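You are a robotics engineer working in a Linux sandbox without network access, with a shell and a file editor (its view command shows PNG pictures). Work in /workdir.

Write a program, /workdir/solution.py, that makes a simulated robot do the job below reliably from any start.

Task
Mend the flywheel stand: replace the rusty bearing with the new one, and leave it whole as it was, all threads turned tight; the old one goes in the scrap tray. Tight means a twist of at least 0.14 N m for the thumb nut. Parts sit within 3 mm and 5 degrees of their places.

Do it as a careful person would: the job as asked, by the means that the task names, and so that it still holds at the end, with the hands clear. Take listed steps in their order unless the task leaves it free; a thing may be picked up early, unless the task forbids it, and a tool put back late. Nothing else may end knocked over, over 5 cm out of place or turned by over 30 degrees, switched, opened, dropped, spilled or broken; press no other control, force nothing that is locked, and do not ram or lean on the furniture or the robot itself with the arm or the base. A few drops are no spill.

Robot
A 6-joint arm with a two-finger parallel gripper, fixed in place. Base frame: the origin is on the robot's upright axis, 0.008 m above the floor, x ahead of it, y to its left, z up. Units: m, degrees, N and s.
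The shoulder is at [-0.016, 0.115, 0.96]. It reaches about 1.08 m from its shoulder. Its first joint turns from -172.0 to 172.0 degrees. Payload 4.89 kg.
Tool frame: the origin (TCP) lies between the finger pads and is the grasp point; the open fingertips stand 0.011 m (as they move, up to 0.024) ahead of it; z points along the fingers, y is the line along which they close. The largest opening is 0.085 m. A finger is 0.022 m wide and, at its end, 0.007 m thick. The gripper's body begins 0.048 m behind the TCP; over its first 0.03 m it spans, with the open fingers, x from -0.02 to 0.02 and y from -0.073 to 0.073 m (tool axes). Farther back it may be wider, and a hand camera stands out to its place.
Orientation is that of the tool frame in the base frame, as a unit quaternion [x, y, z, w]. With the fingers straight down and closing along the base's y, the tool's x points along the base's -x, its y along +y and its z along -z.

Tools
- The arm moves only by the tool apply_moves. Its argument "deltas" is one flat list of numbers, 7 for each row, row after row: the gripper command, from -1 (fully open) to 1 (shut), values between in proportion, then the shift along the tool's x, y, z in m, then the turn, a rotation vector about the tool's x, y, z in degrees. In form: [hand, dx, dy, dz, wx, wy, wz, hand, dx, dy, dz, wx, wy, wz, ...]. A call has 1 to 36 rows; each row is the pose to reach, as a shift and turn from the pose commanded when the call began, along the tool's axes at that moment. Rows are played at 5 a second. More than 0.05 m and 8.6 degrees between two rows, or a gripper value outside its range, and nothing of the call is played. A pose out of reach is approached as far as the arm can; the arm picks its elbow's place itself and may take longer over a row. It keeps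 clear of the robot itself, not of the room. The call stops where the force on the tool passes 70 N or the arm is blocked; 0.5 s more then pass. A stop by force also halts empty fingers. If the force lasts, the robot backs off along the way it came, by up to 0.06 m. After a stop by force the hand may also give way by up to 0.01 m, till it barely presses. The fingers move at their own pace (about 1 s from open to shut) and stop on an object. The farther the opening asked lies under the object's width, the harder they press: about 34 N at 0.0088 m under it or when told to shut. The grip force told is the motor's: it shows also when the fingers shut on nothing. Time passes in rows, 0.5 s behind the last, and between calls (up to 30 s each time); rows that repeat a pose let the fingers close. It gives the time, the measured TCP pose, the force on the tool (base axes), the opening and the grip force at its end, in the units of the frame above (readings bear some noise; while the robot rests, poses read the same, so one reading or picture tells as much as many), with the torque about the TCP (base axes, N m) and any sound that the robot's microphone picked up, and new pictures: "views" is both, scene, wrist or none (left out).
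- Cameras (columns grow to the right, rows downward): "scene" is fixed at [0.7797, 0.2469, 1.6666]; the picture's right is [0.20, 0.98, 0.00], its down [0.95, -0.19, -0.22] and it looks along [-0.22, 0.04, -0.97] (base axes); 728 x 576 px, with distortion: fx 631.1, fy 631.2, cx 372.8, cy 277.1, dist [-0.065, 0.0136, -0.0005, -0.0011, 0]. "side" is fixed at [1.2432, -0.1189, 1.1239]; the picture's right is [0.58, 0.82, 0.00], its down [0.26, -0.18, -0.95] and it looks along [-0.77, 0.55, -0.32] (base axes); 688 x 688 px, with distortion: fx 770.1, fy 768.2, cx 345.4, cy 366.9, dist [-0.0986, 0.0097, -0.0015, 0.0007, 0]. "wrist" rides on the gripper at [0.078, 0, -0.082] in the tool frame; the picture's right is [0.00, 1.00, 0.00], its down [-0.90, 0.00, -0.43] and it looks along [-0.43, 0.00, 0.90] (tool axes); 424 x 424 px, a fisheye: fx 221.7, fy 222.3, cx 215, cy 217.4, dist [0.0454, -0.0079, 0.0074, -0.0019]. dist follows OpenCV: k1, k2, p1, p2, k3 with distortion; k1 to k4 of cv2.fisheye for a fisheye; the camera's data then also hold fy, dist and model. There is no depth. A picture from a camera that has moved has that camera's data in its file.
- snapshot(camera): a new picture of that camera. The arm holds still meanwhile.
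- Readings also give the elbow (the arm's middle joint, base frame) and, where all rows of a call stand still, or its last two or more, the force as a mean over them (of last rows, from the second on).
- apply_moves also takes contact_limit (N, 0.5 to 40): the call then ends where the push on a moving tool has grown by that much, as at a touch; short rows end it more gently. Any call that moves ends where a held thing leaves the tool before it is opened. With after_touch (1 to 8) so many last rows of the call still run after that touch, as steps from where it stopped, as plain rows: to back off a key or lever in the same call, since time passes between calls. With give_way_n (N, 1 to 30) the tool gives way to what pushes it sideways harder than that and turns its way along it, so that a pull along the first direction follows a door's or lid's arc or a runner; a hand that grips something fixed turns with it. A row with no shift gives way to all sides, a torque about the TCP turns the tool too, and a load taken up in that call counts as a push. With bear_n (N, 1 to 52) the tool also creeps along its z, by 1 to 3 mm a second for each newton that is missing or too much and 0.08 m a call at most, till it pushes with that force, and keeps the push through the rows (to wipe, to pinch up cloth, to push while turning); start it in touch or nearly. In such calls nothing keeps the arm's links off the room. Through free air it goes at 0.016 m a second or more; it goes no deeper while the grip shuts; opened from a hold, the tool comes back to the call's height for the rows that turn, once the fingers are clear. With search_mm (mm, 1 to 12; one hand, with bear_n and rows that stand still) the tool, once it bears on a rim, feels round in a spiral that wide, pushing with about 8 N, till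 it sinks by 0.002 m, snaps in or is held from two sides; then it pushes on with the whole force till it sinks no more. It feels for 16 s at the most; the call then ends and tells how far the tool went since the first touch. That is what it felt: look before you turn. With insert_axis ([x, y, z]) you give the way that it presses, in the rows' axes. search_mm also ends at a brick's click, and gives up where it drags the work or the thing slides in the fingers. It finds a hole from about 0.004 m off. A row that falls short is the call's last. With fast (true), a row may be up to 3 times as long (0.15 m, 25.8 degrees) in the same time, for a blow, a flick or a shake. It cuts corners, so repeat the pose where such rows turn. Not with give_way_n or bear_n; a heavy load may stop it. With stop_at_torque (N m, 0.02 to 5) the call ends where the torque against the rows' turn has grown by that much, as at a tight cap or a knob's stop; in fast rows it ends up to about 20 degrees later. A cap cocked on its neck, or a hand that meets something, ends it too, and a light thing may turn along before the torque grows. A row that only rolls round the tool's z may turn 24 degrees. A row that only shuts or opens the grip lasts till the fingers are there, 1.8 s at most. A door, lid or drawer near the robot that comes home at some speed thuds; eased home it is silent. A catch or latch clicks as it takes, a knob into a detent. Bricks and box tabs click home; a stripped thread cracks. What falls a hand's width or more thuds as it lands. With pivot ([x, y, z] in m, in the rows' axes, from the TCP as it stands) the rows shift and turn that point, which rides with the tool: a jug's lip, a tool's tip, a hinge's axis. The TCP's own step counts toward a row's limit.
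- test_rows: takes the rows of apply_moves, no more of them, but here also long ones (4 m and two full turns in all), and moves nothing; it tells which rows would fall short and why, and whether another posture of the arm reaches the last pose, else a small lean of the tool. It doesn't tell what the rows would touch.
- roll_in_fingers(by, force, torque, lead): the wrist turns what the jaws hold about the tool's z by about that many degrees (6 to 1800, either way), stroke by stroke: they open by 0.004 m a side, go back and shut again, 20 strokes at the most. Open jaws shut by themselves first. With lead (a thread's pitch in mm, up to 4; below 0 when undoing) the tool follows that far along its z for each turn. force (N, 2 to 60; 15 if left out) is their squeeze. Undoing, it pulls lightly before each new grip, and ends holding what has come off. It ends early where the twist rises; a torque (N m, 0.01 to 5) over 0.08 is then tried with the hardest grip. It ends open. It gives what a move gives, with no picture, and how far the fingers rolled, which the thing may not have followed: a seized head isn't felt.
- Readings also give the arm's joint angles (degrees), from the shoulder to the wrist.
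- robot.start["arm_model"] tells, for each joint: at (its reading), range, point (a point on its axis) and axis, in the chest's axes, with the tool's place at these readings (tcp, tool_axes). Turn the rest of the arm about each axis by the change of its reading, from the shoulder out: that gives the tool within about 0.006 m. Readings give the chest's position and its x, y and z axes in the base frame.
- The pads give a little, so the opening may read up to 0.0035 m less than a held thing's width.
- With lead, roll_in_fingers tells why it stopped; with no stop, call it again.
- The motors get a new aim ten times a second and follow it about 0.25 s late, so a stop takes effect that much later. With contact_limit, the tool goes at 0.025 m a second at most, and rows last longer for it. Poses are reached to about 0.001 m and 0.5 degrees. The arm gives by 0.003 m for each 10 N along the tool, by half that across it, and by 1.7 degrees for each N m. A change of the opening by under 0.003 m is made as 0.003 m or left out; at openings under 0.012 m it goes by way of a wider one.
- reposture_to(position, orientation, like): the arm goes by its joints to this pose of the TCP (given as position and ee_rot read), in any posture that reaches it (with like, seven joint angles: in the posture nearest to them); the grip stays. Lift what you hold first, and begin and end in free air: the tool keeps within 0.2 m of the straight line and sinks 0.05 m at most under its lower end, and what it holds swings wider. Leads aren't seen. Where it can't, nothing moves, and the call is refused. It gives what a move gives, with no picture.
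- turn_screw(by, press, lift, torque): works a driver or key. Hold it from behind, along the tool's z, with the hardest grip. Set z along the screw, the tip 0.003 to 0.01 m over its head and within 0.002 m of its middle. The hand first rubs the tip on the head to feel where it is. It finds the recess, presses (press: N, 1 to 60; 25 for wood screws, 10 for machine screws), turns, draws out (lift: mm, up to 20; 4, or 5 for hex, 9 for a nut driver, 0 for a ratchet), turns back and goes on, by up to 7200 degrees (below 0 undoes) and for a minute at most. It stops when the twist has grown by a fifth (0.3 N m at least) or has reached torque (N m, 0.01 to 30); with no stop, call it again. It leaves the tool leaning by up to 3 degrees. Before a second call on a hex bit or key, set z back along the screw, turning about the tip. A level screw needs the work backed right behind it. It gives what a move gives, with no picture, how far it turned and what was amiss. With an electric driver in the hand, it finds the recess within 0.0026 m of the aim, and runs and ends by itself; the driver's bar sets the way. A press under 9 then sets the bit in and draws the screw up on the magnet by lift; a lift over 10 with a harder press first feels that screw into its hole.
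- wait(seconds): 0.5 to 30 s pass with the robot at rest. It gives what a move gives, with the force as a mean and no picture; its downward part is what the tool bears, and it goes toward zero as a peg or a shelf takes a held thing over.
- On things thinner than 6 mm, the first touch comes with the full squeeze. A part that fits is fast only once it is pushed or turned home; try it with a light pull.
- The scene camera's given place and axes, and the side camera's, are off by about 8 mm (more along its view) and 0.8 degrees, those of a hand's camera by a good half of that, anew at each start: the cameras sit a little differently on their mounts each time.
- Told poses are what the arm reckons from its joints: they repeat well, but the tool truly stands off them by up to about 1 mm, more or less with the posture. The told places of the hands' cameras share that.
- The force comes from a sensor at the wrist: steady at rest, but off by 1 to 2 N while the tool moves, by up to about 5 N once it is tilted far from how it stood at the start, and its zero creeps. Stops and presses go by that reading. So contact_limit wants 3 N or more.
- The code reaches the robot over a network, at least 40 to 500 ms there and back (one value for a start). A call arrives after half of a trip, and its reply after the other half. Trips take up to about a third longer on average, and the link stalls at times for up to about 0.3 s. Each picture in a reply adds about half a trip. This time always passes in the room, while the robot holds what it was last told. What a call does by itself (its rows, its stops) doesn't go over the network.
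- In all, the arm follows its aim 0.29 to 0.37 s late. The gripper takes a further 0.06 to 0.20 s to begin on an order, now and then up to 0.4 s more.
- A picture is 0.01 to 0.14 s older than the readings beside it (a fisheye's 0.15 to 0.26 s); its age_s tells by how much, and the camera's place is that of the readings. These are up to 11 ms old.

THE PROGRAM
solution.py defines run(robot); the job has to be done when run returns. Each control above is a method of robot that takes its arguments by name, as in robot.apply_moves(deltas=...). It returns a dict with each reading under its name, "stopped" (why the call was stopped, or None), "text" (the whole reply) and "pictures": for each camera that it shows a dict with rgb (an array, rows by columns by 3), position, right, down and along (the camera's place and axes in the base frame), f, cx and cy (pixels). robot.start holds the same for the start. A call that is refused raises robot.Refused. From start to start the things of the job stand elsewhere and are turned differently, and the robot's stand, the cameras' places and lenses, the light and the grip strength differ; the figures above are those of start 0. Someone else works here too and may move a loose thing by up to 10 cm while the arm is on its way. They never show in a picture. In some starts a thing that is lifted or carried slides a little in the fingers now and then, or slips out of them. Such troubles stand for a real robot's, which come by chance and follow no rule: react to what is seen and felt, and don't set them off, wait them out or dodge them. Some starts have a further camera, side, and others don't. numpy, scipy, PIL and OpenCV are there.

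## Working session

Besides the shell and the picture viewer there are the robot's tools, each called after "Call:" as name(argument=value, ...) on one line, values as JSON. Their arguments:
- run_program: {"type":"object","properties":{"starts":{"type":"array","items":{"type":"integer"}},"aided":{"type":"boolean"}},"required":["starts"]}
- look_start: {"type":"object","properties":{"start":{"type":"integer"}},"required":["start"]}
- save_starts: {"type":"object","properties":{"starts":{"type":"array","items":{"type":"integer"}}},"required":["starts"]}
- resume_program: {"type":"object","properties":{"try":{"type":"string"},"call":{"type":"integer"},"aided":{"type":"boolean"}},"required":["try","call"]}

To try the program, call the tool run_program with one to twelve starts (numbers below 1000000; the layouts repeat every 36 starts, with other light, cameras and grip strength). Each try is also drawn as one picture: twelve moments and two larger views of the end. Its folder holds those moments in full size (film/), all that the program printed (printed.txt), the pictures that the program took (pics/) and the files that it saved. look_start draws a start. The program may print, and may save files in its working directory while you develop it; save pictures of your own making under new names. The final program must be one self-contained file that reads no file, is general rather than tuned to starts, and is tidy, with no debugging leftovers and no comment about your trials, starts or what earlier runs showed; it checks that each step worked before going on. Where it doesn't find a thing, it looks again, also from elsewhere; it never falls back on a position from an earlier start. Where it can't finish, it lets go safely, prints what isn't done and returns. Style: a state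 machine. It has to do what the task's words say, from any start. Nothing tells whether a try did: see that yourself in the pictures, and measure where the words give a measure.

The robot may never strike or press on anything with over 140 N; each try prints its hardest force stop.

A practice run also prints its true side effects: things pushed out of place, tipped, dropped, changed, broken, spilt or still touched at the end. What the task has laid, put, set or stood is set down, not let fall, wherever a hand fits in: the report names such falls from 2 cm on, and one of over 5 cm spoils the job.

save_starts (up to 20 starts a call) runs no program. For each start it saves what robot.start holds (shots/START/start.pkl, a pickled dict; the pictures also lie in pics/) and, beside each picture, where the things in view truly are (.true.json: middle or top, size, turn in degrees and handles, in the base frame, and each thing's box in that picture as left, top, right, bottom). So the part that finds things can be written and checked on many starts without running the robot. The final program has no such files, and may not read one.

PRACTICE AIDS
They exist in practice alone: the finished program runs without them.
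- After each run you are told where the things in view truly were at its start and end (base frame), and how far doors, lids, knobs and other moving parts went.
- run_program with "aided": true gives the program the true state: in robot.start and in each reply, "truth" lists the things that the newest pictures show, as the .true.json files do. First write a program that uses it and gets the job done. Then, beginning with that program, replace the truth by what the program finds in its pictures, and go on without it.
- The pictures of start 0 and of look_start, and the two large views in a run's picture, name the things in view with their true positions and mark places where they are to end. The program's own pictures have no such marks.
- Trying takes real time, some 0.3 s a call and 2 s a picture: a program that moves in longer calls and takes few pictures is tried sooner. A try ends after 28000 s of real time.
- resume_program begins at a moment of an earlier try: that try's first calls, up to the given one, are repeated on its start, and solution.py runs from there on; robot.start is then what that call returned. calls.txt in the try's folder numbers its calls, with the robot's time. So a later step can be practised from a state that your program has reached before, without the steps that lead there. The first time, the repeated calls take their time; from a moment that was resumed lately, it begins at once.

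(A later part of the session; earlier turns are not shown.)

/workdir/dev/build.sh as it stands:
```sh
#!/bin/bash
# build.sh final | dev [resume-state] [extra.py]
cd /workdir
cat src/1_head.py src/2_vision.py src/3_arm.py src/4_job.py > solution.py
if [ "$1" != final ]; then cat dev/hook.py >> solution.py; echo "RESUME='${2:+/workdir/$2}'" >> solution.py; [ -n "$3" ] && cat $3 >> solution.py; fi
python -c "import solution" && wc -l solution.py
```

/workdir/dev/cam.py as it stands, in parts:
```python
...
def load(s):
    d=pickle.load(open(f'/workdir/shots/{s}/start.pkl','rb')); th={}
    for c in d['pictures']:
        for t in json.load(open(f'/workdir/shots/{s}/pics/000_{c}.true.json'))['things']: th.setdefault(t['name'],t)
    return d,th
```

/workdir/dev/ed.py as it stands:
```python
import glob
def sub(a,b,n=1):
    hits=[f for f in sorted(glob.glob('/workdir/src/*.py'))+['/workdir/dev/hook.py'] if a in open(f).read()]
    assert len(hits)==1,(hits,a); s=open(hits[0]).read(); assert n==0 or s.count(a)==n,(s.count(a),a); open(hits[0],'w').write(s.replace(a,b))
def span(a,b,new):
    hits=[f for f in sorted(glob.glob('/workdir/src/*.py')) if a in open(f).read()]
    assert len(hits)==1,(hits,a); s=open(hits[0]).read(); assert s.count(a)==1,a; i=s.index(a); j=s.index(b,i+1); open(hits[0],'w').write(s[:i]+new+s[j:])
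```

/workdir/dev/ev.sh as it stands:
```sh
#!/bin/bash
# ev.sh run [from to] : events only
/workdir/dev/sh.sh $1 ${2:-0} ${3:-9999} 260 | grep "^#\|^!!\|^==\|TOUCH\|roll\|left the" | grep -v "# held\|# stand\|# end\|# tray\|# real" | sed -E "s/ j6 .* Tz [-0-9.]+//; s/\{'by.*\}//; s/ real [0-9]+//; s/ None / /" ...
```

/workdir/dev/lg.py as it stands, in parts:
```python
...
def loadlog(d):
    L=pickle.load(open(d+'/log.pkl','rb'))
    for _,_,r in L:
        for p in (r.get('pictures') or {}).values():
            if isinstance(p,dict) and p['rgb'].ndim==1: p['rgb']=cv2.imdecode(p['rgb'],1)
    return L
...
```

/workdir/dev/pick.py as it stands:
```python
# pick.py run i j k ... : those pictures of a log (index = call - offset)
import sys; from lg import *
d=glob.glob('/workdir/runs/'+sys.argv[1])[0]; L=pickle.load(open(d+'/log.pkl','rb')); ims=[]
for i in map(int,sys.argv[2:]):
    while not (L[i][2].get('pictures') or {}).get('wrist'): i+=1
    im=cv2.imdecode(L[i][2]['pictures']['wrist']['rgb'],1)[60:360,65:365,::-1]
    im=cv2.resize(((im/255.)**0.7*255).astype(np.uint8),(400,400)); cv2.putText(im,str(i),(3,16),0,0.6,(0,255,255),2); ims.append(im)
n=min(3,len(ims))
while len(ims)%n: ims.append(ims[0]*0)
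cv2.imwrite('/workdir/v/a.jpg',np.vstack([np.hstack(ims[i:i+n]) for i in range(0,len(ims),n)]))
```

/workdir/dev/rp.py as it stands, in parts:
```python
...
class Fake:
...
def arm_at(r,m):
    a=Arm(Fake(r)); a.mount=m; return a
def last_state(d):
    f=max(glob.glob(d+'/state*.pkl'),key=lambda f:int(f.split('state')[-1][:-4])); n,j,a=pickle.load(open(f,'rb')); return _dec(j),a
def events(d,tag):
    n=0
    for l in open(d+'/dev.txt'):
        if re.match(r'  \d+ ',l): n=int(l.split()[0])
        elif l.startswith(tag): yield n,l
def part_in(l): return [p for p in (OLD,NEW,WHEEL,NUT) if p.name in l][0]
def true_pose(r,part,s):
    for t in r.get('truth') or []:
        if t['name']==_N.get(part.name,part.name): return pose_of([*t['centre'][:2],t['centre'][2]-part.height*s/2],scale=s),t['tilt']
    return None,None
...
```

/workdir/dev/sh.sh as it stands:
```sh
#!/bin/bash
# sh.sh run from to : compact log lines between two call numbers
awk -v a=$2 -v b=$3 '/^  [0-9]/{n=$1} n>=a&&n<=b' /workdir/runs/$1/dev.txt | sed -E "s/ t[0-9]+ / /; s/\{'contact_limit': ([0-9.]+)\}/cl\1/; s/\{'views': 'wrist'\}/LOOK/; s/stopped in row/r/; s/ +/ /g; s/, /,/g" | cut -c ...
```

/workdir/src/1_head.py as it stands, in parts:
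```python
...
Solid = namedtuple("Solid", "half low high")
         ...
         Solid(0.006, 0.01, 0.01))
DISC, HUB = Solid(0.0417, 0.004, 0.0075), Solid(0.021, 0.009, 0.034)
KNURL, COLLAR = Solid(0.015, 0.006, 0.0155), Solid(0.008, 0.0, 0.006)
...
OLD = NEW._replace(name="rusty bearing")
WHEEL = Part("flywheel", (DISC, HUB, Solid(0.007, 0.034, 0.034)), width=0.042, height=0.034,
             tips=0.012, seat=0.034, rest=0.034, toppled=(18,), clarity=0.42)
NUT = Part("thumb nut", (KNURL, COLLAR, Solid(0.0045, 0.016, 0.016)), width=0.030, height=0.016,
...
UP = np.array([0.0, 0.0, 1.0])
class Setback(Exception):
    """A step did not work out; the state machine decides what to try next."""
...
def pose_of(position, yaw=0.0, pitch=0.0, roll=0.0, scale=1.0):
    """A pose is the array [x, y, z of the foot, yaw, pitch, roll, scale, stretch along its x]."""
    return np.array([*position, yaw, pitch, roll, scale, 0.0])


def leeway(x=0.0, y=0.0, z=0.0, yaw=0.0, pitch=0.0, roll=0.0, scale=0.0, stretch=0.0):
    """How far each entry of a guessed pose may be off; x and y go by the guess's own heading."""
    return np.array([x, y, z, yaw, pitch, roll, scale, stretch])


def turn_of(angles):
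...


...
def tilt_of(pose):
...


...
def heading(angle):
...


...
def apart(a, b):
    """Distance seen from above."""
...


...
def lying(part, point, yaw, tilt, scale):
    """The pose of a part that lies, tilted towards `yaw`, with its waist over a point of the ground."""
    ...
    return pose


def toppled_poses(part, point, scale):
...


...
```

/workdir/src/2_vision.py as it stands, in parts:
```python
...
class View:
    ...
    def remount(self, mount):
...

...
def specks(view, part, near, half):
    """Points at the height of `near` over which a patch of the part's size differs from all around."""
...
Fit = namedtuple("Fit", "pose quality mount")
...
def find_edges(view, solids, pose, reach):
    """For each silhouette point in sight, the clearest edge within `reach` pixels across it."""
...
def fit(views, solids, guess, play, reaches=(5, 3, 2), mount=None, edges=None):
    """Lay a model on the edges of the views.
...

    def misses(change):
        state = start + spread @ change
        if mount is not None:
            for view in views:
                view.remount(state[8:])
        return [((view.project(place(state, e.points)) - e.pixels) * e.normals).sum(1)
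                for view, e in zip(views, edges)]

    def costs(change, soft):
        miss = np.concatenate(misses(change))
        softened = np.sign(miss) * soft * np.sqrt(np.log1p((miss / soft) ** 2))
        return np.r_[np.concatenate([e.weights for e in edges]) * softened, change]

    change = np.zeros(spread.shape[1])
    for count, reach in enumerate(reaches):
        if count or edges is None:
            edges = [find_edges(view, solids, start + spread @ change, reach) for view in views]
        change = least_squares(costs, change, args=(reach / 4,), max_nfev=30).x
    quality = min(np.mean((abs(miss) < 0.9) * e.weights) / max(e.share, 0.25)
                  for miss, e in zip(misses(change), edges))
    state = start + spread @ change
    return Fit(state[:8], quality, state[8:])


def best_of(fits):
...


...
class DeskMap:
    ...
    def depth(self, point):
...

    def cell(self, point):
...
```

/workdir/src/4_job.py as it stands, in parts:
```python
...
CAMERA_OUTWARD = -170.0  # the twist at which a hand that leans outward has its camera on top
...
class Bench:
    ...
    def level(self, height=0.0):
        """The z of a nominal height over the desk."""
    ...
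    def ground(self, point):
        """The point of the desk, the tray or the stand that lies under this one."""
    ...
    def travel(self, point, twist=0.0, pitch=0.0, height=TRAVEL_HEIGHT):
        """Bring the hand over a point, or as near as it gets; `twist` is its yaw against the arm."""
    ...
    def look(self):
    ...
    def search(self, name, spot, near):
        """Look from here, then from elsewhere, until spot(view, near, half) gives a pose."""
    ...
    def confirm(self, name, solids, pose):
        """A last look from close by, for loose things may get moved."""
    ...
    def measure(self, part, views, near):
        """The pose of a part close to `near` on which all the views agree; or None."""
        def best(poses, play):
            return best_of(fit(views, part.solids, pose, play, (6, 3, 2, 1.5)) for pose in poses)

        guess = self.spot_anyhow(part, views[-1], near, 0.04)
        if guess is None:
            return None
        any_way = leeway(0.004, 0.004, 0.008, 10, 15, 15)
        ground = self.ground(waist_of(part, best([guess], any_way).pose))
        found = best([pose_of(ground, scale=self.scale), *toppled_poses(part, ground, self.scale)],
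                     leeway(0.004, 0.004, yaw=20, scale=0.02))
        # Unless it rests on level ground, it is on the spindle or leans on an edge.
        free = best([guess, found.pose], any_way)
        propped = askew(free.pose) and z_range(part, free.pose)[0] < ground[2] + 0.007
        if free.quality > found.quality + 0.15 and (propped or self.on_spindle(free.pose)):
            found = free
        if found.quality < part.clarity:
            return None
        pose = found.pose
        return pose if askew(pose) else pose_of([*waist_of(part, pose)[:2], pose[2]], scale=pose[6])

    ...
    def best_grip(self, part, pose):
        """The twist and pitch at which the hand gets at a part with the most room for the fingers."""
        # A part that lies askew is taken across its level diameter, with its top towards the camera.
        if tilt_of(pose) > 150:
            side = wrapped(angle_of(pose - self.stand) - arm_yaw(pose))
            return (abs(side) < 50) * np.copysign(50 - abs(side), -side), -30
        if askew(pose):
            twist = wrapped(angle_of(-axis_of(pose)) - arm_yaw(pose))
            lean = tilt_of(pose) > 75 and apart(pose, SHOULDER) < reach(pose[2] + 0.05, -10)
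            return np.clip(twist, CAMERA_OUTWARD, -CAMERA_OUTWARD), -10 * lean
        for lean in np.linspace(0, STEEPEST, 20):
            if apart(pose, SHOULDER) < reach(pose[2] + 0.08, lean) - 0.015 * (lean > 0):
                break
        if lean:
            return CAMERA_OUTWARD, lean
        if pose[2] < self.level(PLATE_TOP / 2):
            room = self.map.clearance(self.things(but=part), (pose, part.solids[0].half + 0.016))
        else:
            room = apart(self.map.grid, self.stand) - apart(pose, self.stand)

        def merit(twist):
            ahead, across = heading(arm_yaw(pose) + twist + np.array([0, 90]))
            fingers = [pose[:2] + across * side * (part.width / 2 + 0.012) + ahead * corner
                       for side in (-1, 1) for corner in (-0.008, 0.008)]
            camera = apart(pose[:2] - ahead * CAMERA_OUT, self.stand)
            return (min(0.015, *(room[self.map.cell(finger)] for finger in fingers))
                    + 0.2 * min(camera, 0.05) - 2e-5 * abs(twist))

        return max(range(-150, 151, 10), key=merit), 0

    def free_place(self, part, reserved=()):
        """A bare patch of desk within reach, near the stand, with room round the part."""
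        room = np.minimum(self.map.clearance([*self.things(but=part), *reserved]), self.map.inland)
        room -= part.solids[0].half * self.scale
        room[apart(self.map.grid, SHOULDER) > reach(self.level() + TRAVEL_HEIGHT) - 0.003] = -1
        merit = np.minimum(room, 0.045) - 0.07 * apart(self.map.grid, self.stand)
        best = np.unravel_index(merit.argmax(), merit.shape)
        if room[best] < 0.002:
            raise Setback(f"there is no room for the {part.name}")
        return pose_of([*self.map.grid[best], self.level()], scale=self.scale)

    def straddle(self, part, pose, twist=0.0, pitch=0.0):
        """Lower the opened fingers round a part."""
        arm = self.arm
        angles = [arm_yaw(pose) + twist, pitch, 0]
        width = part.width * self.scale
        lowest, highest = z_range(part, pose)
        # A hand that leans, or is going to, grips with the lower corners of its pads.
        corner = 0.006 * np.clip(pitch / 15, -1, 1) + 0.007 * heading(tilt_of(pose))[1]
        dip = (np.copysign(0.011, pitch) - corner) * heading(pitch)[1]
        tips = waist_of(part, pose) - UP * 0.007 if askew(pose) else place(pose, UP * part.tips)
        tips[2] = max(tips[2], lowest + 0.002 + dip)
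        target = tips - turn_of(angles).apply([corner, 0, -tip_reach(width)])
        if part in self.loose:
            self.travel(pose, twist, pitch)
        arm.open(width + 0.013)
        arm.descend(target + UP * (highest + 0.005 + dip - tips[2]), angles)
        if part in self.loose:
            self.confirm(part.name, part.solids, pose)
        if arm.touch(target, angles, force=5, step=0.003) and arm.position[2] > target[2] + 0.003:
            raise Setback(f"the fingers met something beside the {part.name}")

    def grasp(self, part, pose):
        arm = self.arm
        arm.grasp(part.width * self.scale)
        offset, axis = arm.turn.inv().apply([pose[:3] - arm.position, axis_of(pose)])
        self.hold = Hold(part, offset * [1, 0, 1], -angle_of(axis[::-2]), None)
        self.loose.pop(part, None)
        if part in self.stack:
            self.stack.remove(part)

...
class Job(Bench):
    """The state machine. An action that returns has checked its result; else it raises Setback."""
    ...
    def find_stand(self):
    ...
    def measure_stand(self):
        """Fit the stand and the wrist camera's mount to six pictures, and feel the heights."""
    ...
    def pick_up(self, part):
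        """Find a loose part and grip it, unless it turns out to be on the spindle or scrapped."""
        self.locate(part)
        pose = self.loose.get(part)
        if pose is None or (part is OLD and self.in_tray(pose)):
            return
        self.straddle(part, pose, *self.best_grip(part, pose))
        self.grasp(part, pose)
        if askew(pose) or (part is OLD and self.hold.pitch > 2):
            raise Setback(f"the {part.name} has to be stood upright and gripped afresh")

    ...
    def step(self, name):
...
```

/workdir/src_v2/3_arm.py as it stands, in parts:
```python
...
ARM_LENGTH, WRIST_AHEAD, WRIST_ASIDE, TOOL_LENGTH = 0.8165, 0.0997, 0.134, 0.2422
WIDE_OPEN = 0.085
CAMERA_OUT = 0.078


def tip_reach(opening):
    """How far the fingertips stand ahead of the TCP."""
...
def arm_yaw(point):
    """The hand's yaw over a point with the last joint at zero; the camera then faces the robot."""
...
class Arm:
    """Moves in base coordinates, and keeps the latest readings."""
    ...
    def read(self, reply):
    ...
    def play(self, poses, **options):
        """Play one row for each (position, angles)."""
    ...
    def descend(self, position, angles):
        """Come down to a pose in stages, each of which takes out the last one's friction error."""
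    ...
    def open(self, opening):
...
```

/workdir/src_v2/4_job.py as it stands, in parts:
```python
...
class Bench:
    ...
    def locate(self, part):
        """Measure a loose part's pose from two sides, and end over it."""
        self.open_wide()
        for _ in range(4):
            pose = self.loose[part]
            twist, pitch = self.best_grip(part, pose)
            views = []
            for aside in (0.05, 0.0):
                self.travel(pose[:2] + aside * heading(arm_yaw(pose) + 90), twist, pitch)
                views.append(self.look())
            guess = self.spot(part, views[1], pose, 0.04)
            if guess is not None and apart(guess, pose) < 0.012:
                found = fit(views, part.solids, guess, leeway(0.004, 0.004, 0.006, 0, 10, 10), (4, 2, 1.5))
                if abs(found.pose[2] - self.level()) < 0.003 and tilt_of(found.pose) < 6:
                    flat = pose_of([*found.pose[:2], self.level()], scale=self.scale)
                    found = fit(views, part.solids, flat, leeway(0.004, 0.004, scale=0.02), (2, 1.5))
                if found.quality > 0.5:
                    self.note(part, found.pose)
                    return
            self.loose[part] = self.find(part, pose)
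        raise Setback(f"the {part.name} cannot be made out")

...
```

```bash
cd /workdir && cp -r src src_v3 && cat dev/t12.py; cat dev/drop.py; cat dev/drops.json; cat dev/e11.py; cat dev/lg.py
```

```text
from rp import *
Q=[]; _bo=best_of
for d in sorted(glob.glob('/workdir/runs/'+sys.argv[1])):
    L=loadlog(d); out=[]
    S=sorted(int(f.split('state')[-1][:-4]) for f in glob.glob(d+'/state*.pkl'))
    for n,l in events(d,'# locate'):
        P=part_in(l); nm,j,a=pickle.load(open(d+'/state%d.pkl'%max(s for s in S if s<n),'rb')); job=Job(Fake(L[0][2])); job.__dict__.update(dec(j))
        V=[arm_at(L[i][2],a['mount']).look() for i in range(n-2*int(sys.argv[2])+2,n+1,2)]; t,tl=true_pose(L[n][2],P,job.scale)
        if t is None: t=pose_of([float(x) for x in l.split('[')[1].split()[:3]])
        job.loose[P]=t; Q=[]
        def best_of(f):
            r=_bo(f); Q.append(r.quality); return r
        Bench.measure.__globals__['best_of']=best_of
        g=job.measure(P,V,t)
        out.append(P.name[:3]+(' NONE' if g is None else ' %.1f/%.0f'%(np.linalg.norm((g-t)[:3])*1000,tilt_of(g)))+' q%.2f,%.2f'%(Q[0],Q[-2] if len(Q)>2 else 0))
    print(d[-11:],' | '.join(out))
def EXTRA(job,rec):
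    import json
    part=job.hold.part; arm=job.arm
    for d,ang,h in json.load(open('/workdir/dev/drops.json')):
        p=job.stand[:2]+d/1000*heading(job.stand[3]+ang) if d>=0 else job.free_place(part)[:2]
        job.travel(p); arm.move(*job.hand_for(np.r_[p,job.level()+h/1000],0)); arm.open(arm.width+0.006); job.forget_hold(); job.open_wide()
        for tw in (0,):
            job.travel(p,tw); job.look()
        t=rec.truth.get(_N.get(part.name,part.name))
        print('drop',d,ang,h,'call',rec.n,((np.array(t['centre'])-np.r_[p,job.level()])*1000).round(),'tilt',t['tilt'])
        _pk.dump(('withdraw',_enc({k:v for k,v in job.__dict__.items() if k not in('robot','arm','STATES')}),{k:v for k,v in arm.__dict__.items() if k in('mount','opening','held_width')}),open('state%d.pkl'%rec.n,'wb'))
        if t['tilt']>STOP: 
            for tw in (0,100,-100):
                job.travel(np.array(t['centre']),tw); job.look()
            return
        if not any(job.attempt('f',Job.fetch,part) for _ in range(TRIES)): return
        if not job.hold: job.attempt('f',Job.fetch,part)
        if abs(job.hold.pitch)>2: job.attempt('f',Job.fetch,part)
TRIES=5; STOP=999
[[-1,0,50],[-1,0,80],[35,180,108],[2,0,100],[62,180,25],[-1,0,108],[15,180,108],[58,180,108],[6,180,108]]
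def EXTRA(job,rec):
    arm=job.arm
    def drop(d,h=0.1):
        part=job.hold.part
        p=job.stand[:2]+d; job.travel(p); arm.move(*job.hand_for(np.r_[p,job.level()+h],0)); arm.open(arm.width+0.006); job.forget_hold(); job.open_wide(); job.look(); t=_tr(rec,part.name); print('drop',rec.n,((t[0]-job.stand[:3])*1000).round(),t[1:])
    def go(a,b):
        for _ in range(7):
            a=job.step(a)
            if a==b: return
        raise RuntimeError(a)
    go('fetch the flywheel','put on the flywheel')
    drop([0.002,0]); job.mark+=25; go('fetch the flywheel','fetch the nut'); job.mark-=25; go('align the flywheel','fetch the nut')
import pickle,cv2,numpy as np,sys,glob
def loadlog(d):
    L=pickle.load(open(d+'/log.pkl','rb'))
    for _,_,r in L:
        for p in (r.get('pictures') or {}).values():
            if isinstance(p,dict) and p['rgb'].ndim==1: p['rgb']=cv2.imdecode(p['rgb'],1)
    return L
if __name__=='__main__':
    # lg.py run from to [cam] [crop]
    d=glob.glob('/workdir/runs/'+sys.argv[1])[0]; L=loadlog(d); a,b=int(sys.argv[2]),int(sys.argv[3]); crop='crop' in sys.argv; ims=[]
    for i,(n,k,r) in enumerate(L):
        if a<=i<=b:
            for c,p in (r.get('pictures') or {}).items():
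                im=p['rgb'][...,::-1]
                if crop and c=='wrist': im=im[110:350,95:335]
                im=cv2.resize(((im/255.)**0.7*255).astype(np.uint8),(400,400)); cv2.putText(im,str(i),(3,16),0,0.6,(0,255,255),2); ims.append(im)
    ims=ims[:12]; n=min(4,len(ims))
    while len(ims)%n: ims.append(ims[0]*0)
    cv2.imwrite('/workdir/v/a.jpg',np.vstack([np.hstack(ims[i:i+n]) for i in range(0,len(ims),n)]))
```

```bash
cd /workdir && cat > dev/t22.py <<'E'
# offline replay of find_stand + measure_stand
from rp import *
import rp
class Replay:
    class Refused(Exception): pass
    def __init__(s,L): s.L=L; s.i=0; s.start=L[0][2]; s.truth={}
    def say(s,*a): pass
    def __getattr__(s,n):
        def f(**k):
            s.i+=1; assert s.L[s.i][0]==n and ('views' in k)==('views' in s.L[s.i][1]),(s.i,n); return s.L[s.i][2]
        return f
if __name__=='__main__':
  for d in sorted(glob.glob('/workdir/runs/'+sys.argv[1])):
    L=loadlog(d); j=Job(Replay(L)); out=[]
    f0=rp._fit
    def f(views,sol,*a,**k):
        r=f0(views,sol,*a,**k)
        if len(views)>3: out.append('%.2f %s'%(r.quality,[int(100*f0([v],sol,r.pose,leeway(1e-6),(2,)).quality) for v in views]))
        return r
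    rp._fit=f
    try: j.find_stand(); j.measure_stand()
    except Exception as e: out.append(repr(e)[:60])
    rp._fit=f0
    print(d.split('/')[-1],*out,'scale %.3f'%j.scale,flush=True)
E
cd dev && time python t22.py '029*'
```

```text
029_start11 0.82 [81, 84, 96, 88, 93, 95] 0.39 [80, 86, 97, 89, 97, 97] Setback('what was felt of the stand disagrees with its pictu scale 0.998
029_start18 0.85 [92, 85, 90, 88, 97, 86] 0.83 [92, 83, 90, 88, 96, 87] scale 0.939
029_start21 0.86 [87, 85, 94, 88, 90, 92] 0.88 [90, 88, 95, 91, 96, 93] scale 0.989
029_start27 0.87 [94, 86, 92, 88, 97, 94] 0.87 [93, 87, 92, 88, 97, 94] scale 0.934
029_start28 0.87 [91, 86, 94, 86, 95, 96] 0.87 [91, 88, 94, 87, 96, 95] scale 0.935
029_start29 0.88 [94, 88, 93, 92, 94, 94] 0.88 [95, 89, 93, 92, 93, 95] scale 0.951
029_start3 0.88 [88, 90, 97, 88, 95, 96] 0.88 [88, 90, 97, 88, 95, 96] scale 0.960
029_start31 0.89 [89, 91, 96, 90, 89, 95] 0.89 [88, 91, 97, 93, 90, 96] scale 0.974
029_start32 0.84 [89, 83, 95, 86, 91, 91] 0.86 [88, 85, 96, 92, 94, 94] scale 0.966
029_start33 0.86 [86, 85, 91, 92, 95, 94] 0.86 [86, 85, 91, 92, 96, 94] scale 0.981
029_start34 0.85 [92, 88, 94, 85, 95, 92] 0.85 [92, 89, 94, 85, 95, 92] scale 0.944
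029_start35 0.86 [94, 94, 93, 85, 96, 91] 0.86 [94, 94, 94, 87, 96, 93] scale 0.927
real	0m25.224s
user	0m28.798s
sys	0m0.464s
```

```bash
cd /workdir/dev && cat > x.py <<'E'
from ed import *
sub('''    def misses(change):
        state = start + spread @ change
        if mount is not None:
            for view in views:
                view.remount(state[8:])
        return [''','''    def apply(change):
        state = start + spread @ change
        if mount is not None:
            for view in views:
                view.remount(state[8:])
        return state

    def misses(change):
        state = apply(change)
        return [''')
sub("find_edges(view, solids, start + spread @ change, reach)","find_edges(view, solids, apply(change), reach)")
sub('''    state = start + spread @ change
    return Fit(''','''    state = apply(change)
    return Fit(''')
E
python x.py && python t22.py '029*' && python t22.py '017*' | cut -c1-120
```

```text
029_start11 0.82 [81, 84, 96, 88, 93, 95] 0.84 [84, 86, 96, 89, 97, 96] scale 0.998
029_start18 0.85 [92, 85, 90, 88, 97, 86] 0.83 [93, 83, 90, 88, 96, 87] scale 0.939
029_start21 0.86 [87, 85, 94, 88, 90, 92] 0.88 [90, 88, 95, 91, 96, 93] scale 0.988
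029_start27 0.87 [94, 86, 92, 88, 97, 94] 0.87 [93, 87, 92, 88, 97, 94] scale 0.934
029_start28 0.87 [91, 86, 94, 86, 95, 96] 0.87 [91, 88, 94, 87, 96, 95] scale 0.936
029_start29 0.88 [94, 88, 93, 92, 94, 94] 0.88 [95, 89, 93, 92, 93, 95] scale 0.951
029_start3 0.88 [88, 90, 97, 88, 95, 96] 0.88 [88, 90, 97, 88, 95, 96] scale 0.960
029_start31 0.89 [89, 91, 96, 90, 89, 95] 0.88 [88, 91, 97, 93, 90, 96] scale 0.974
029_start32 0.84 [89, 83, 95, 86, 91, 91] 0.86 [88, 85, 96, 92, 94, 94] scale 0.966
029_start33 0.86 [86, 85, 91, 92, 95, 94] 0.86 [86, 85, 91, 92, 96, 94] scale 0.981
029_start34 0.85 [92, 88, 94, 85, 95, 92] 0.85 [92, 89, 94, 85, 95, 92] scale 0.944
029_start35 0.86 [94, 94, 93, 85, 96, 91] 0.88 [94, 95, 94, 87, 96, 93] scale 0.927
017_start11 AssertionError((5, 'apply_moves')) scale 0.992
017_start12 0.87 [87, 90, 96, 89, 96, 97] 0.87 [87, 89, 96, 92, 95, 98] scale 0.972
017_start13 0.88 [89, 90, 92, 88, 95, 94] 0.89 [88, 90, 92, 89, 95, 91] scale 0.995
017_start15 AssertionError((14, 'apply_moves')) scale 0.956
017_start17 0.90 [93, 90, 95, 89, 95, 94] 0.90 [93, 90, 95, 89, 95, 93] scale 0.980
017_start19 0.87 [91, 87, 93, 89, 89, 90] 0.87 [91, 86, 93, 90, 89, 91] scale 0.965
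017_start20 0.89 [89, 91, 91, 89, 96, 88] 0.88 [90, 91, 91, 89, 96, 88] scale 0.956
017_start22 0.88 [91, 90, 95, 88, 90, 95] 0.88 [88, 91, 96, 89, 91, 94] scale 0.974
017_start23 0.88 [92, 90, 96, 88, 94, 93] 0.89 [92, 90, 96, 88, 93, 93] scale 0.986
017_start24 0.88 [89, 88, 95, 92, 95, 97] 0.89 [89, 89, 95, 92, 95, 98] scale 0.961
017_start25 0.87 [90, 86, 92, 90, 93, 92] 0.89 [92, 89, 94, 89, 97, 95] scale 0.946
017_start26 0.86 [88, 86, 91, 86, 92, 91] 0.87 [88, 86, 92, 87, 93, 93] scale 0.952
```

```bash
cd /workdir/dev && cat > t23.py <<'E'
# for every locate: quality of the upright hypothesis against each toppled tilt
from rp import *
for d in sorted(sum((glob.glob('/workdir/runs/'+g) for g in sys.argv[1:]),[])):
    if not os.path.exists(d+'/log.pkl') if (os:=__import__('os')) else 0: continue
    L=loadlog(d); first=int(re.search(r'^  (\d+) ',open(d+'/dev.txt').read(),re.M)[1])-1
    S=sorted(int(f.split('state')[-1][:-4]) for f in glob.glob(d+'/state*.pkl'))
    if not S: continue
    for n,l in events(d,'# locate'):
        P=part_in(l); nm,j,a=pickle.load(open(d+'/state%d.pkl'%max([s for s in S if s<n] or S[:1]),'rb')); job=Job(Fake(L[0][2])); job.__dict__.update(dec(j)); n-=first
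        idx=[i for i in range(n+1) if 'views' in L[i][1]][-3:]
        V=[arm_at(L[i][2],a['mount']).look() for i in idx]; t,tl=true_pose(L[n][2],P,job.scale)
        if t is None: continue
        g=job.ground(t); out=[]
        for tilt in (0,)+P.toppled:
            poses=[pose_of(g,scale=job.scale)] if tilt==0 else toppled_poses(P._replace(toppled=(tilt,)),g,job.scale)
            f=best_of(fit(V,P.solids,p,leeway(0.004,0.004,yaw=20,scale=0.02),(6,3,2,1.5)) for p in poses); out.append('%d:%.2f(%+.0f)'%(tilt,f.quality,100*(f.pose[6]-job.scale)))
        print(d[-11:],n+first,P.name[:3],'true',tl,*out,flush=True)
E
python t23.py 029_start3 '02[4-8]*' | cut -c1-110
```

```text
025_start22 234 thu true 0 0:0.64(-0) 40:0.69(-0) 90:0.39(+1) 180:0.35(+2)
025_start22 260 thu true 90 0:0.34(-0) 40:0.56(-1) 90:0.82(-1) 180:0.24(-0)
025_start22 283 thu true 0 0:0.87(-0) 40:0.75(-2) 90:0.40(-1) 180:0.50(+0)
026_start22 143 new true 0 0:0.77(+0) 40:0.57(-4) 90:0.47(-2)
026_start22 166 new true 0 0:0.85(+1) 40:0.59(-3) 90:0.44(-3)
026_start22 187 new true 0 0:0.83(+0) 40:0.63(-5) 90:0.44(-2)
026_start22 209 new true 0 0:0.60(-1) 40:0.49(-1) 90:0.47(+0)
027_start22 267 new true 0 0:0.74(+0) 40:0.58(-3) 90:0.44(-1)
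027_start22 320 fly true 0 0:0.73(+1) 18:0.38(+1)
028_start22 342 fly true 19 0:0.27(+0) 18:0.61(+1)
028_start22 365 fly true 0 0:0.74(+1) 18:0.35(+3)
/029_start3 124 new true 0 0:0.89(+0) 40:0.62(-5) 90:0.49(-3)
/029_start3 141 new true 0 0:0.88(+0) 40:0.75(-2) 90:0.55(-2)
/029_start3 166 new true 180 0:0.76(+0) 40:0.57(-3) 90:0.51(-2)
/029_start3 180 new true 180 0:0.75(+0) 40:0.55(-3) 90:0.41(-1)
/029_start3 194 new true 180 0:0.76(+0) 40:0.54(-3) 90:0.48(-2)
/029_start3 208 new true 180 0:0.52(+0) 40:0.50(-3) 90:0.46(-1)
/029_start3 220 new true 180 0:0.80(+0) 40:0.49(-3) 90:0.49(-1)
/029_start3 246 new true 180 0:0.88(+0) 40:0.58(-4) 90:0.44(-2)
/029_start3 267 new true 180 0:0.92(+0) 40:0.59(-4) 90:0.46(-2)
/029_start3 317 fly true 0 0:0.73(+0) 18:0.32(-0)
```

```bash
cd /workdir/dev && python t23.py '01[89]*' '02[1-3]*' 2>&1 | cut -c1-110 | tail -20; ./ev.sh 025_start22 | grep -v "^ \|==" | head -20;  ./ev.sh 024_start22 | grep -v "^ \|==" | head -20
```

```text
021_start22 225 thu true 0 0:0.98(-1) 40:0.75(-1) 90:0.41(+0) 180:0.49(+1)
023_start22 250 thu true 90 0:0.45(-0) 40:0.49(-2) 90:0.76(-1) 180:0.33(+1)
023_start22 273 thu true 0 0:0.88(-1) 40:0.64(-2) 90:0.41(-2) 180:0.60(+0)
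023_start22 303 thu true 180 0:0.50(-1) 40:0.48(-1) 90:0.37(-1) 180:0.77(+0)
023_start22 326 thu true 90 0:0.32(-0) 40:0.51(-1) 90:0.80(-1) 180:0.30(+1)
023_start22 348 thu true 0 0:0.92(-1) 40:0.73(-2) 90:0.44(-1) 180:0.49(+1)
023_start22 369 thu true 0 0:0.90(-0) 40:0.75(-1) 90:0.40(+1) 180:0.39(+1)
023_start22 498 thu true 90 0:0.00(+0) 40:0.00(+0) 90:0.00(+0) 180:0.00(+0)
023_start22 514 thu true 90 0:0.45(-0) 40:0.54(-0) 90:0.81(-1) 180:0.30(-0)
023_start22 613 thu true 90 0:0.00(+0) 40:0.00(+0) 90:0.00(+0) 180:0.00(+0)
023_start22 628 thu true 90 0:0.39(-0) 40:0.53(-2) 90:0.77(-2) 180:0.28(-0)
!! stuck False
# locate thumb nut [0.822 0.562 0.7635 0. 0. 0. 0.9719 0. ] ERR [0. 0. 0.5] mm true yaw 112.0 tilt 0
# again thumb nut q 0.69 [ 0.4 -0.1 0.6]
!! put on the nut: the thumb nut has slid in the fingers
# locate thumb nut [ 0.6119 0.4919 0.7781 42.3272 90. 0. 0.9628 0. ] ERR [-5.1 -5.1 18.1] mm true yaw 132.0 tilt 90
# again thumb nut q 0.90 [-0.3 0.1 0.3]
!! fetch the nut: the thumb nut has to be stood upright and gripped afresh
# locate thumb nut [0.611 0.49 0.7635 0. 0. 0. 0.971 0. ] ERR [-0. -0. 0.5] mm true yaw 117.0 tilt 0
# again thumb nut q 0.92 [ 0.3 0.3 -0.3]
# feel 94.2
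# wring -30.0 -> 1.00
# feel 85.2
!! Done: the new bearing is in,the nut is tight,the old bearing lies in the tray.
# feel 94.3
!! stuck True
!! py",line 1492,in run
```

```bash
cd /workdir/dev && python pick.py 029_start3 331 335 338 340 342 344
```

```text
(no output)
```

View /workdir/v/a.jpg

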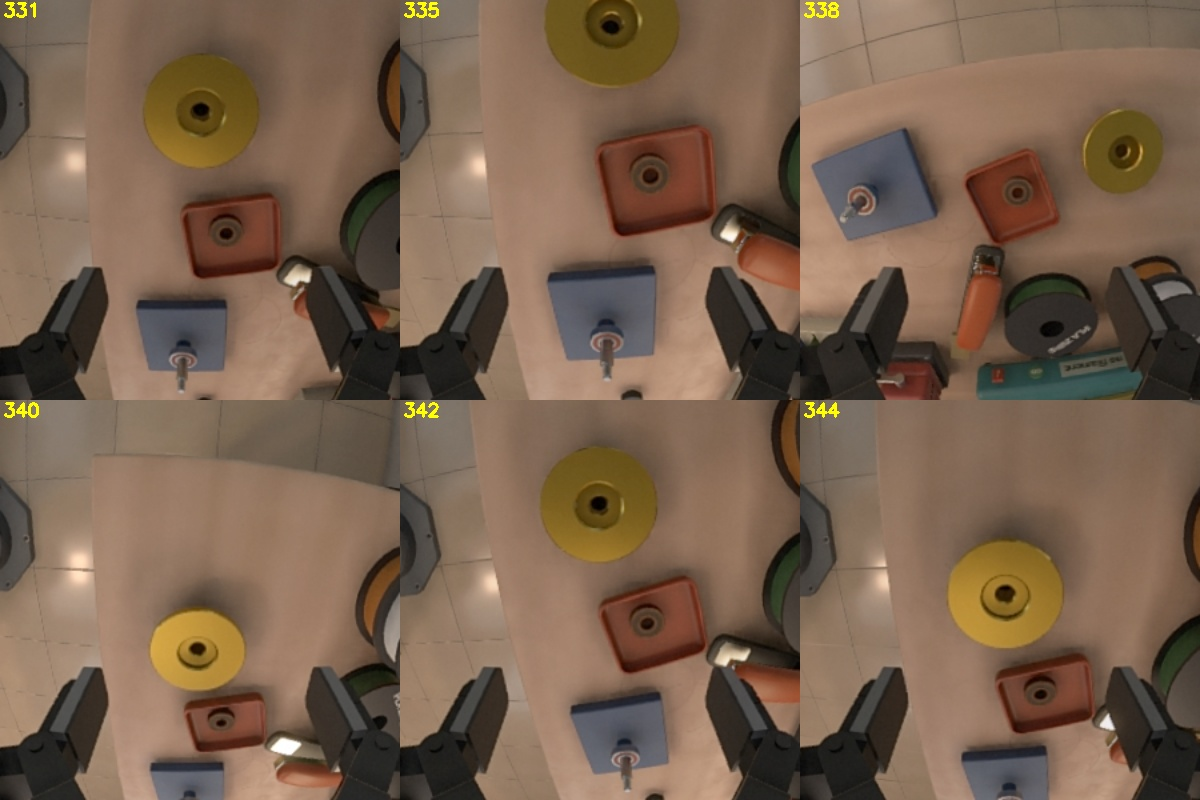

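```bash
cd /workdir/dev && cat > t24.py <<'E'
from rp import *
d='/workdir/runs/029_start3'; L=loadlog(d); nm,j,a=pickle.load(open(d+'/state328.pkl','rb')); job=Job(Fake(L[0][2])); job.__dict__.update(dec(j))
V=[arm_at(L[i][2],a['mount']).look() for i in (331,338,340,342,344)]
g=np.array([0.38,0.752,job.level()])
p=lying(WHEEL,g,0,180,job.scale); print(p*1000)
for name,sol in (('disc',(DISC,HUB)),('disc0',(Solid(0.0417,0.0,0.0075),HUB)),('disc2',(Solid(0.0417,0.002,0.0075),HUB)),('pocket',(Solid(0.0165,0,0),)),('pocket17',(Solid(0.017,0,0),)),('bore',(Solid(0.007,0.008,0.008),))):
    f=fit(V,sol,p,leeway(0.004,0.004,0.005,scale=0.05),(5,3,2,1.5)); f2=fit(V,sol,p,leeway(0.004,0.004),(5,3,2,1.5))
    print(name,'q%.2f'%f.quality,(f.pose-p)[:3]*1000,'r %.1f'%(sol[0].half*f.pose[6]/job.scale*1000),'fixed q%.2f'%f2.quality)
print(specks(V[-1],WHEEL,g,0.04),specks(V[1],WHEEL,g,0.3))
E
python t24.py
```

```text
[   380.     752.     802.       0.  180000.       0.     959.7      0. ]
disc q0.75 [-0.2  0.3  5.6] r 40.8 fixed q0.30
disc0 q0.62 [0.  0.3 0.7] r 41.2 fixed q0.55
disc2 q0.70 [-0.3  0.3  4.1] r 40.6 fixed q0.44
pocket q0.62 [ 0.8 -0.9 -0.6] r 16.7 fixed q0.72
pocket17 q0.60 [ 0.8 -0.9 -0.6] r 16.8 fixed q0.67
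bore q0.75 [ 0.7 -0.5 -1.5] r 7.0 fixed q0.62
[array([0.4, 0.7, 0.8])] [array([0.4, 0.8, 0.8]), array([0.5, 0.7, 0.8]), array([0.6, 0.6, 0.8]), array([0.6, 0.8, 0.8]), array([0.6, 0.9, 0.8]), array([0.5, 1. , 0.8])]
```

```bash
cd /workdir/dev && cat > t25.py <<'E'
from rp import *
B=Solid(0.007,0.034,0.034); PK=Solid(0.0167,0,0)
M={'now':(DISC,HUB,B,PK),'a':(Solid(0.0412,0,0.0075),HUB,B,PK),'b':(Solid(0.0412,0,0.008),HUB,B,PK),'c':(Solid(0.0412,0,0.004),HUB,B,PK),'d':(DISC,HUB,B,PK,Solid(0.041,0,0.002)),'e':(DISC,HUB,B,PK,Solid(0.041,0,0.0035))}
d='/workdir/runs/029_start3'; L=loadlog(d); nm,j,a=pickle.load(open(d+'/state328.pkl','rb')); job=Job(Fake(L[0][2])); job.__dict__.update(dec(j))
p=lying(WHEEL,np.array([0.38,0.752,job.level()]),0,180,job.scale)
for idx in ((331,335,338),(340,342,344)):
    V=[arm_at(L[i][2],a['mount']).look() for i in idx]
    print('down',*['%s %.2f'%(k,fit(V,m,p,leeway(0.004,0.004,scale=0.02),(6,3,2,1.5)).quality) for k,m in M.items()])
R=[]
for d in sorted(glob.glob('/workdir/runs/029*')):
    L=loadlog(d); j,a=last_state(d)
    for n,l in events(d,'# locate fly'):
        V=[arm_at(L[i][2],a['mount']).look() for i in [i for i in range(n+1) if 'views' in L[i][1]][-3:]]; t,_=true_pose(L[n][2],WHEEL,j['stand'][6]); t[2]=j['stand'][2]
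        F=[fit(V,m,t,leeway(0.004,0.004,scale=0.02),(6,3,2,1.5)) for m in M.values()]
        R.append([[f.quality*100 for f in F],[apart(f.pose,t)*1000 for f in F]])
R=np.array(R); print(R.mean(0),R.min(0)[0],R.max(0)[1])
E
python t25.py
```

```text
down now 0.70 a 0.72 b 0.72 c 0.72 d 0.69 e 0.70
down now 0.45 a 0.62 b 0.62 c 0.60 d 0.62 e 0.60Traceback (most recent call last):
  File "/workdir/dev/t25.py", line 13, in <module>
    V=[arm_at(L[i][2],a['mount']).look() for i in [i for i in range(n+1) if 'views' in L[i][1]][-3:]]; t,_=true_pose(L[n][2],WHEEL,j['stand'][6]); t[2]=j['stand'][2]
                                                                                                                                                   ~^^^
TypeError: 'NoneType' object does not support item assignment
```

```bash
cd /workdir/dev && sed -i "s/; t\[2\]=j\['stand'\]\[2\]/\n        if t is None: continue\n        t[2]=j['stand'][2]/" t25.py && python t25.py
```

```text
down now 0.70 a 0.72 b 0.72 c 0.72 d 0.69 e 0.70
down now 0.45 a 0.62 b 0.62 c 0.60 d 0.62 e 0.60
[[75.3 74.3 75.2 63.5 75.3 75.3]
 [ 0.6  0.6  0.6  0.8  0.6  0.6]] [68.1 66.5 67.6 56.4 68.1 68.1] [1.3 1.4 1.4 1.9 1.3 1.3]
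```

```bash
cd /workdir/dev && cat > x.py <<'E'
from ed import *
sub("DISC, HUB = Solid(0.0417, 0.004, 0.0075), Solid(0.021, 0.009, 0.034)","DISC, HUB = Solid(0.0412, 0.0, 0.008), Solid(0.021, 0.009, 0.034)\nBORE, POCKET = Solid(0.007, 0.034, 0.034), Solid(0.0167, 0.0, 0.0)")
sub('''(DISC, HUB, Solid(0.007, 0.034, 0.034)), width''','''(DISC, HUB, BORE, POCKET), width''')
sub("toppled=(18,)","toppled=(18, 129, 180)")
sub('''        found = best([pose_of(ground, scale=self.scale), *toppled_poses(part, ground, self.scale)],
                     leeway(0.004, 0.004, yaw=20, scale=0.02))
''','''        on_ground = leeway(0.004, 0.004, yaw=20, scale=0.02)
        upright = best([pose_of(ground, scale=self.scale)], on_ground)
        toppled = best(toppled_poses(part, ground, self.scale), on_ground)
        found = toppled if toppled.quality > upright.quality + 0.1 else upright
''')
sub('''            return np.clip(twist, CAMERA_OUTWARD, -CAMERA_OUTWARD), -10 * lean
''','''            return np.clip(twist, CAMERA_OUTWARD, -CAMERA_OUTWARD), np.clip(90 - tilt_of(pose), -40, -10 * lean)
''')
sub('''            camera = apart(pose[:2] - ahead * CAMERA_OUT, self.stand)
            return (min(0.015, *(room[self.map.cell(finger)] for finger in fingers))
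                    + 0.2 * min(camera, 0.05) - 2e-5 * abs(twist))
''','''            sight = pose[:2] - ahead * np.linspace(0.03, CAMERA_OUT, 5)[:, None]
            # What stands farther back on the desk may be tall enough to block the camera.
            blocked = np.mean([room[self.map.cell(point)] == 0 and self.map.depth(point) > self.map.depth(pose)
                               for point in sight])
            return (min(0.015, *(room[self.map.cell(finger)] for finger in fingers))
                    + 0.2 * min(apart(sight[-1], self.stand), 0.05) - 0.006 * blocked - 2e-5 * abs(twist))
''')
sub('''        room -= part.solids[0].half * self.scale
''','')
sub("np.minimum(room, 0.045) - 0.07","np.minimum(room, 0.06) - 0.08")
sub("if room[best] < 0.002:","if room[best] < part.solids[0].half + 0.002:")
sub('''            self.travel(pose, twist, pitch)
        arm.open(width + 0.013)
        arm.descend(target + UP * (highest + 0.005 + dip - tips[2]), angles)
''','''            self.travel(pose, twist, pitch)
        arm.open(width + 0.013)
        back = turn_of([angles[0], min(pitch, 0), 0]).apply(UP)
        arm.descend(target + back * (highest + 0.005 + dip - tips[2]), angles)
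''')
sub('''    def grasp(self, part, pose):
''','''    def rock(self, pose, twist):
        """With a fingertip, rock the overturned flywheel from its hub onto its side, or back."""
        arm = self.arm
        angles = [arm_yaw(pose) + twist, -15 * heading(twist)[0], 0]
        touch, tilts = (0.035, range(180, 130, -3)) if tilt_of(pose) > 150 else (-0.03, range(129, 148, 2))
        turns = [turn_of([angles[0] + 180, tilt, 0]) for tilt in tilts]
        pivot = np.array([HUB.half, 0, HUB.high]) * self.scale
        centre = pose[:3] + turns[0].apply(pivot) + turn_of(angles).apply([FINGER_HALF, 0, tip_reach(0)])
        arc = [centre + turn.apply([touch * self.scale, 0, 0] - pivot) for turn in turns]
        self.travel(arc[0], twist, angles[1])
        self.confirm(WHEEL.name, WHEEL.solids, pose)
        arm.open(0.013)
        arm.descend(arc[0] + UP * 0.004, angles)
        arm.play([(point, angles) for point in arc], contact_limit=25)

    def grasp(self, part, pose):
''')
sub("np.copysign(0.011, pitch)","np.copysign(FINGER_HALF, pitch)")
sub("WIDE_OPEN = 0.085\n","WIDE_OPEN = 0.085\nFINGER_HALF = 0.011\n")
sub('''        self.straddle(part, pose, *self.best_grip(part, pose))
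''','''        twist, pitch = self.best_grip(part, pose)
        if part is WHEEL and tilt_of(pose) > (150 if abs(twist) < 70 else 110):
            self.rock(pose, twist)
            raise Setback("the flywheel had to be rocked to get at its hub")
        self.straddle(part, pose, twist, pitch)
''')
E
python x.py && python t22.py '029*' | cut -c1-110; cat > e12.py <<'E'
def EXTRA(job,rec):
    a='fetch the flywheel'
    for _ in range(4):
        a=job.step(a)
        if a!='fetch the flywheel': return
E
./build.sh dev runs/029_start3/state328.pkl dev/e12.py
```

```text
029_start11 0.78 [77, 83, 96, 86, 97, 90] 0.81 [80, 83, 96, 88, 98, 91] scale 0.999
029_start18 0.82 [87, 82, 88, 86, 96, 81] 0.81 [88, 82, 88, 87, 96, 80] scale 0.940
029_start21 0.79 [79, 85, 94, 87, 94, 90] 0.81 [82, 86, 94, 90, 95, 90] scale 0.989
029_start27 0.86 [88, 85, 88, 89, 94, 93] 0.86 [89, 85, 88, 89, 94, 93] scale 0.933
029_start28 0.84 [87, 87, 91, 83, 93, 94] 0.83 [87, 86, 92, 83, 92, 93] scale 0.935
029_start29 0.88 [91, 87, 94, 89, 93, 92] 0.88 [91, 87, 93, 90, 91, 93] scale 0.951
029_start3 AssertionError((14, 'apply_moves')) scale 0.969
029_start31 0.88 [88, 89, 96, 88, 89, 94] 0.87 [87, 89, 96, 91, 90, 96] scale 0.975
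029_start32 0.83 [85, 83, 95, 87, 91, 92] 0.85 [85, 85, 96, 89, 94, 93] scale 0.966
029_start33 0.84 [83, 85, 88, 91, 95, 92] 0.84 [83, 86, 88, 91, 95, 92] scale 0.981
029_start34 0.85 [89, 88, 91, 84, 95, 91] 0.84 [89, 87, 91, 84, 95, 90] scale 0.944
029_start35 0.86 [85, 96, 93, 87, 96, 93] 0.86 [86, 95, 94, 87, 96, 94] scale 0.928
1554 solution.py
```

```bash
cd /workdir/dev && ./sh.sh 029_start3 1 16 110; cat > t26.py <<'E'
from t22 import *
L=loadlog('/workdir/runs/029_start3'); R=Replay(L); j=Job(R)
p=Arm.play
def play(s,poses,**k):
    print(R.i+1,len(poses),poses[-1][0]*1000,poses[-1][1]); return p(s,poses,**k)
Arm.play=play
try: j.find_stand(); j.measure_stand()
except Exception as e: print(repr(e))
E
python t26.py
```

```text
 1 snapshot {'camera': 'scene'}
== measure the stand call 1 real 1
 2 mv16 [481. 703.6 959.6] [49.7 0.2 -0.1] j6 0.0 F [1.0,-0.7,0.1] Tz 0.0 w85.1 0.1 
 3 mv2 LOOK [481.2 703.3 959.8] [49.7 0.1 0. ] j6 0.0 F [0.8,-0.63,-0.14] Tz -0.01 w85.1 0.2 
 4 mv7 [658.8 561.3 966.1] [33.6 0.1 -0.2] j6 0.2 F [1.2,-0.3,0.2] Tz 0.01 w85.1 0.2 
 5 mv2 LOOK [659.9 560.3 965.8] [33.6 0.2 -0.2] j6 0.1 F [1.16,-0.16,-0.1] Tz 0.01 w85.1 0.0 
 6 mv4 [575. 639.1 967.5] [41.8 -0.1 -0.1] j6 0.0 F [0.7,-0.3,-0.2] Tz 0.02 w85.1 0.1 
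 7 mv2 LOOK [575.1 638.1 967.3] [41.7 -0.1 -0. ] j6 0.0 F [0.93,-0.25,-0.21] Tz 0.01 w85.1 0.0 
 8 mv16 [596.3 628. 903.7] [160.1 -0.2 0. ] j6 -120.0 F [0.8,-0.3,0.3] Tz 0.01 w85.1 0.1 
 9 mv2 LOOK [596.2 628. 903.3] [160. -0.2 0.2] j6 -119.9 F [0.77,-0.64,-0.15] Tz 0.0 w85.1 0.2 
 10 mv20 [593.5 624. 904.4] [10.1 -0.3 -0. ] j6 30.0 F [0.5,-0.4,-0.7] Tz 0.01 w85.1 0.1 
 11 mv13 [591.7 620.9 902.5] [-79.9 -0.1 0.2] j6 119.9 F [1.5,0.1,0.3] Tz -0.01 w85.1 0.0 
 12 mv2 LOOK [591.6 620.9 902.4] [-79.7 -0.1 0.2] j6 119.8 F [1.57,0.07,0.14] Tz 0.0 w85.1 0.0 
 13 mv16 [600. 619.8 904.9] [39.3 0.2 0.3] j6 0.1 F [0.5,-0.7,0.3] Tz -0.01 w85.1 0.1 
 14 mv2 LOOK [599.9 619.8 904.8] [39.3 0.2 0.3] j6 0.3 F [0.49,-0.79,0.2] Tz -0.02 w85.1 0.1 
 15 mv5 [599.9 619.8 904.8] [39.3 0.2 0.3] j6 0.3 F [0.48,-0.79,0.18] Tz -0.01 w54.4 0.0 
 16 mv6 cl8 [596. 622.8 876.4] [39.3 0.2 0.3] j6 0.6 F [1.2,-0.2,0.0] Tz 0.0 w54.4 0.0 
2 16 [481.5 703.4 961.2] [49.7  0.   0. ]
3 2 [481.  703.6 959.6] [49.7  0.2 -0.1]
4 7 [659.2 560.3 965.8] [33.7  0.1  0. ]
5 2 [658.8 561.3 966.1] [33.6  0.1 -0.2]
6 4 [574.9 638.3 966.8] [41.7  0.2 -0.2]
7 2 [575.  639.1 967.5] [41.8 -0.1 -0.1]
8 16 [596.1 628.1 903.3] [160.1  -0.1  -0. ]
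9 2 [596.3 628.  903.7] [160.1  -0.2   0. ]
10 20 [593.1 623.6 903.9] [10.  -0.2  0.2]
11 13 [591.5 621.  904.4] [-80.   -0.3  -0. ]
12 2 [591.7 620.9 902.5] [-79.9  -0.1   0.2]
13 1 [591.6 620.9 904.4] [-79.7  -0.1   0.2]
14 1 [600.  619.8 904.9] [39.3  0.2  0.3]
AssertionError((14, 'apply_moves'))
```

Call:
resume_program(try="029_start3", call=328, aided=true)

```text
start 3: the program ran to its end; ended at 1226 s after 180 calls; force stops 0; side effects: fw wheel is still touched; picture: runs/030_start3/film.png
truly, at the start (base frame, m): flywheel stand base middle [0.596, 0.623, 0.809], turned -25.0 degrees; new bearing middle [0.758, 0.488, 0.774], turned -179.0 degrees; brass flywheel middle [0.596, 0.623, 0.819], turned -25.0 degrees; thumb nut middle [0.596, 0.623, 0.843], turned -25.0 degrees; scrap top [0.457, 0.731, 0.773], turned -31.0 degrees
truly, at the end (base frame, m): flywheel stand base middle [0.596, 0.623, 0.809], turned -25.0 degrees; new bearing middle [0.596, 0.623, 0.805], turned 76.0 degrees; brass flywheel middle [0.684, 0.511, 0.786], turned -59.0 degrees; thumb nut middle [0.752, 0.573, 0.777], turned 145.0 degrees; rusty bearing middle [0.485, 0.725, 0.778], turned -88.0 degrees; scrap top [0.494, 0.728, 0.773], turned -18.0 degrees; expired gym card middle [0.838, 0.737, 0.821], turned 57.0 degrees; expired bus card middle [0.864, 0.72, 0.821], turned 57.0 degrees; card rack middle [0.866, 0.719, 0.786], turned -33.0 degrees; expired library card middle [0.894, 0.701, 0.821], turned 57.0 degrees; scrap tray middle [0.494, 0.728, 0.778], turned -18.0 degrees; pencil sharpener crank middle [0.771, 0.785, 0.84], turned to 0.0 degrees (shut 0.0, open 360.0); stapler arm middle [0.609, 0.802, 0.809], turned to -0.0 degrees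 (shut 0.0, open 9.0); stapler middle [0.608, 0.801, 0.785], turned 36.0 degrees; pencil clamp middle [0.808, 0.827, 0.877], slid to 0.02 (shut 0.0, open 0.02); plywood offcut middle [0.701, 0.86, 0.773], turned 42.0 degrees
truly, parts that move: stapler arm turns from 0 (shut) to 9 (open) degrees: -0 at the start, -0 to -0 on the way, -0 at the end; pencil sharpener crank turns from 0 (shut) to 360 (open) degrees: 0 at the start, 0 to 0 on the way, 0 at the end; filament printer start button slides from 0 (shut) to 2 (open) mm: -0 at the start, -0 to -0 on the way, -0 at the end; filament printer switch turns from -11 (shut) to 11 (open) degrees: -11 at the start, -11 to -11 on the way, -11 at the end; pencil clamp slides from 0 (shut) to 20 (open) mm: 20 at the start, 20 to 20 on the way, 20 at the end; pens drawer slides from 0 (shut) to 404 (open) mm: 0 at the start, 0 to 0 on the way, 0 at the end; calculator zero key slides from 0 (shut) to 2 (open) mm: -0 at the start, -0 to -0 on the way, -0 at the end; calculator point key slides from 0 (shut) to 2 (open) mm: -0 at the start, -0 to -0 on the way, -0 at the end
fetch the flywheel: the flywheel had to be rocked to get at its hub
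fetch the flywheel: the flywheel is nowhere to be seen
fetch the flywheel: the flywheel has to be stood upright and gripped afresh
```

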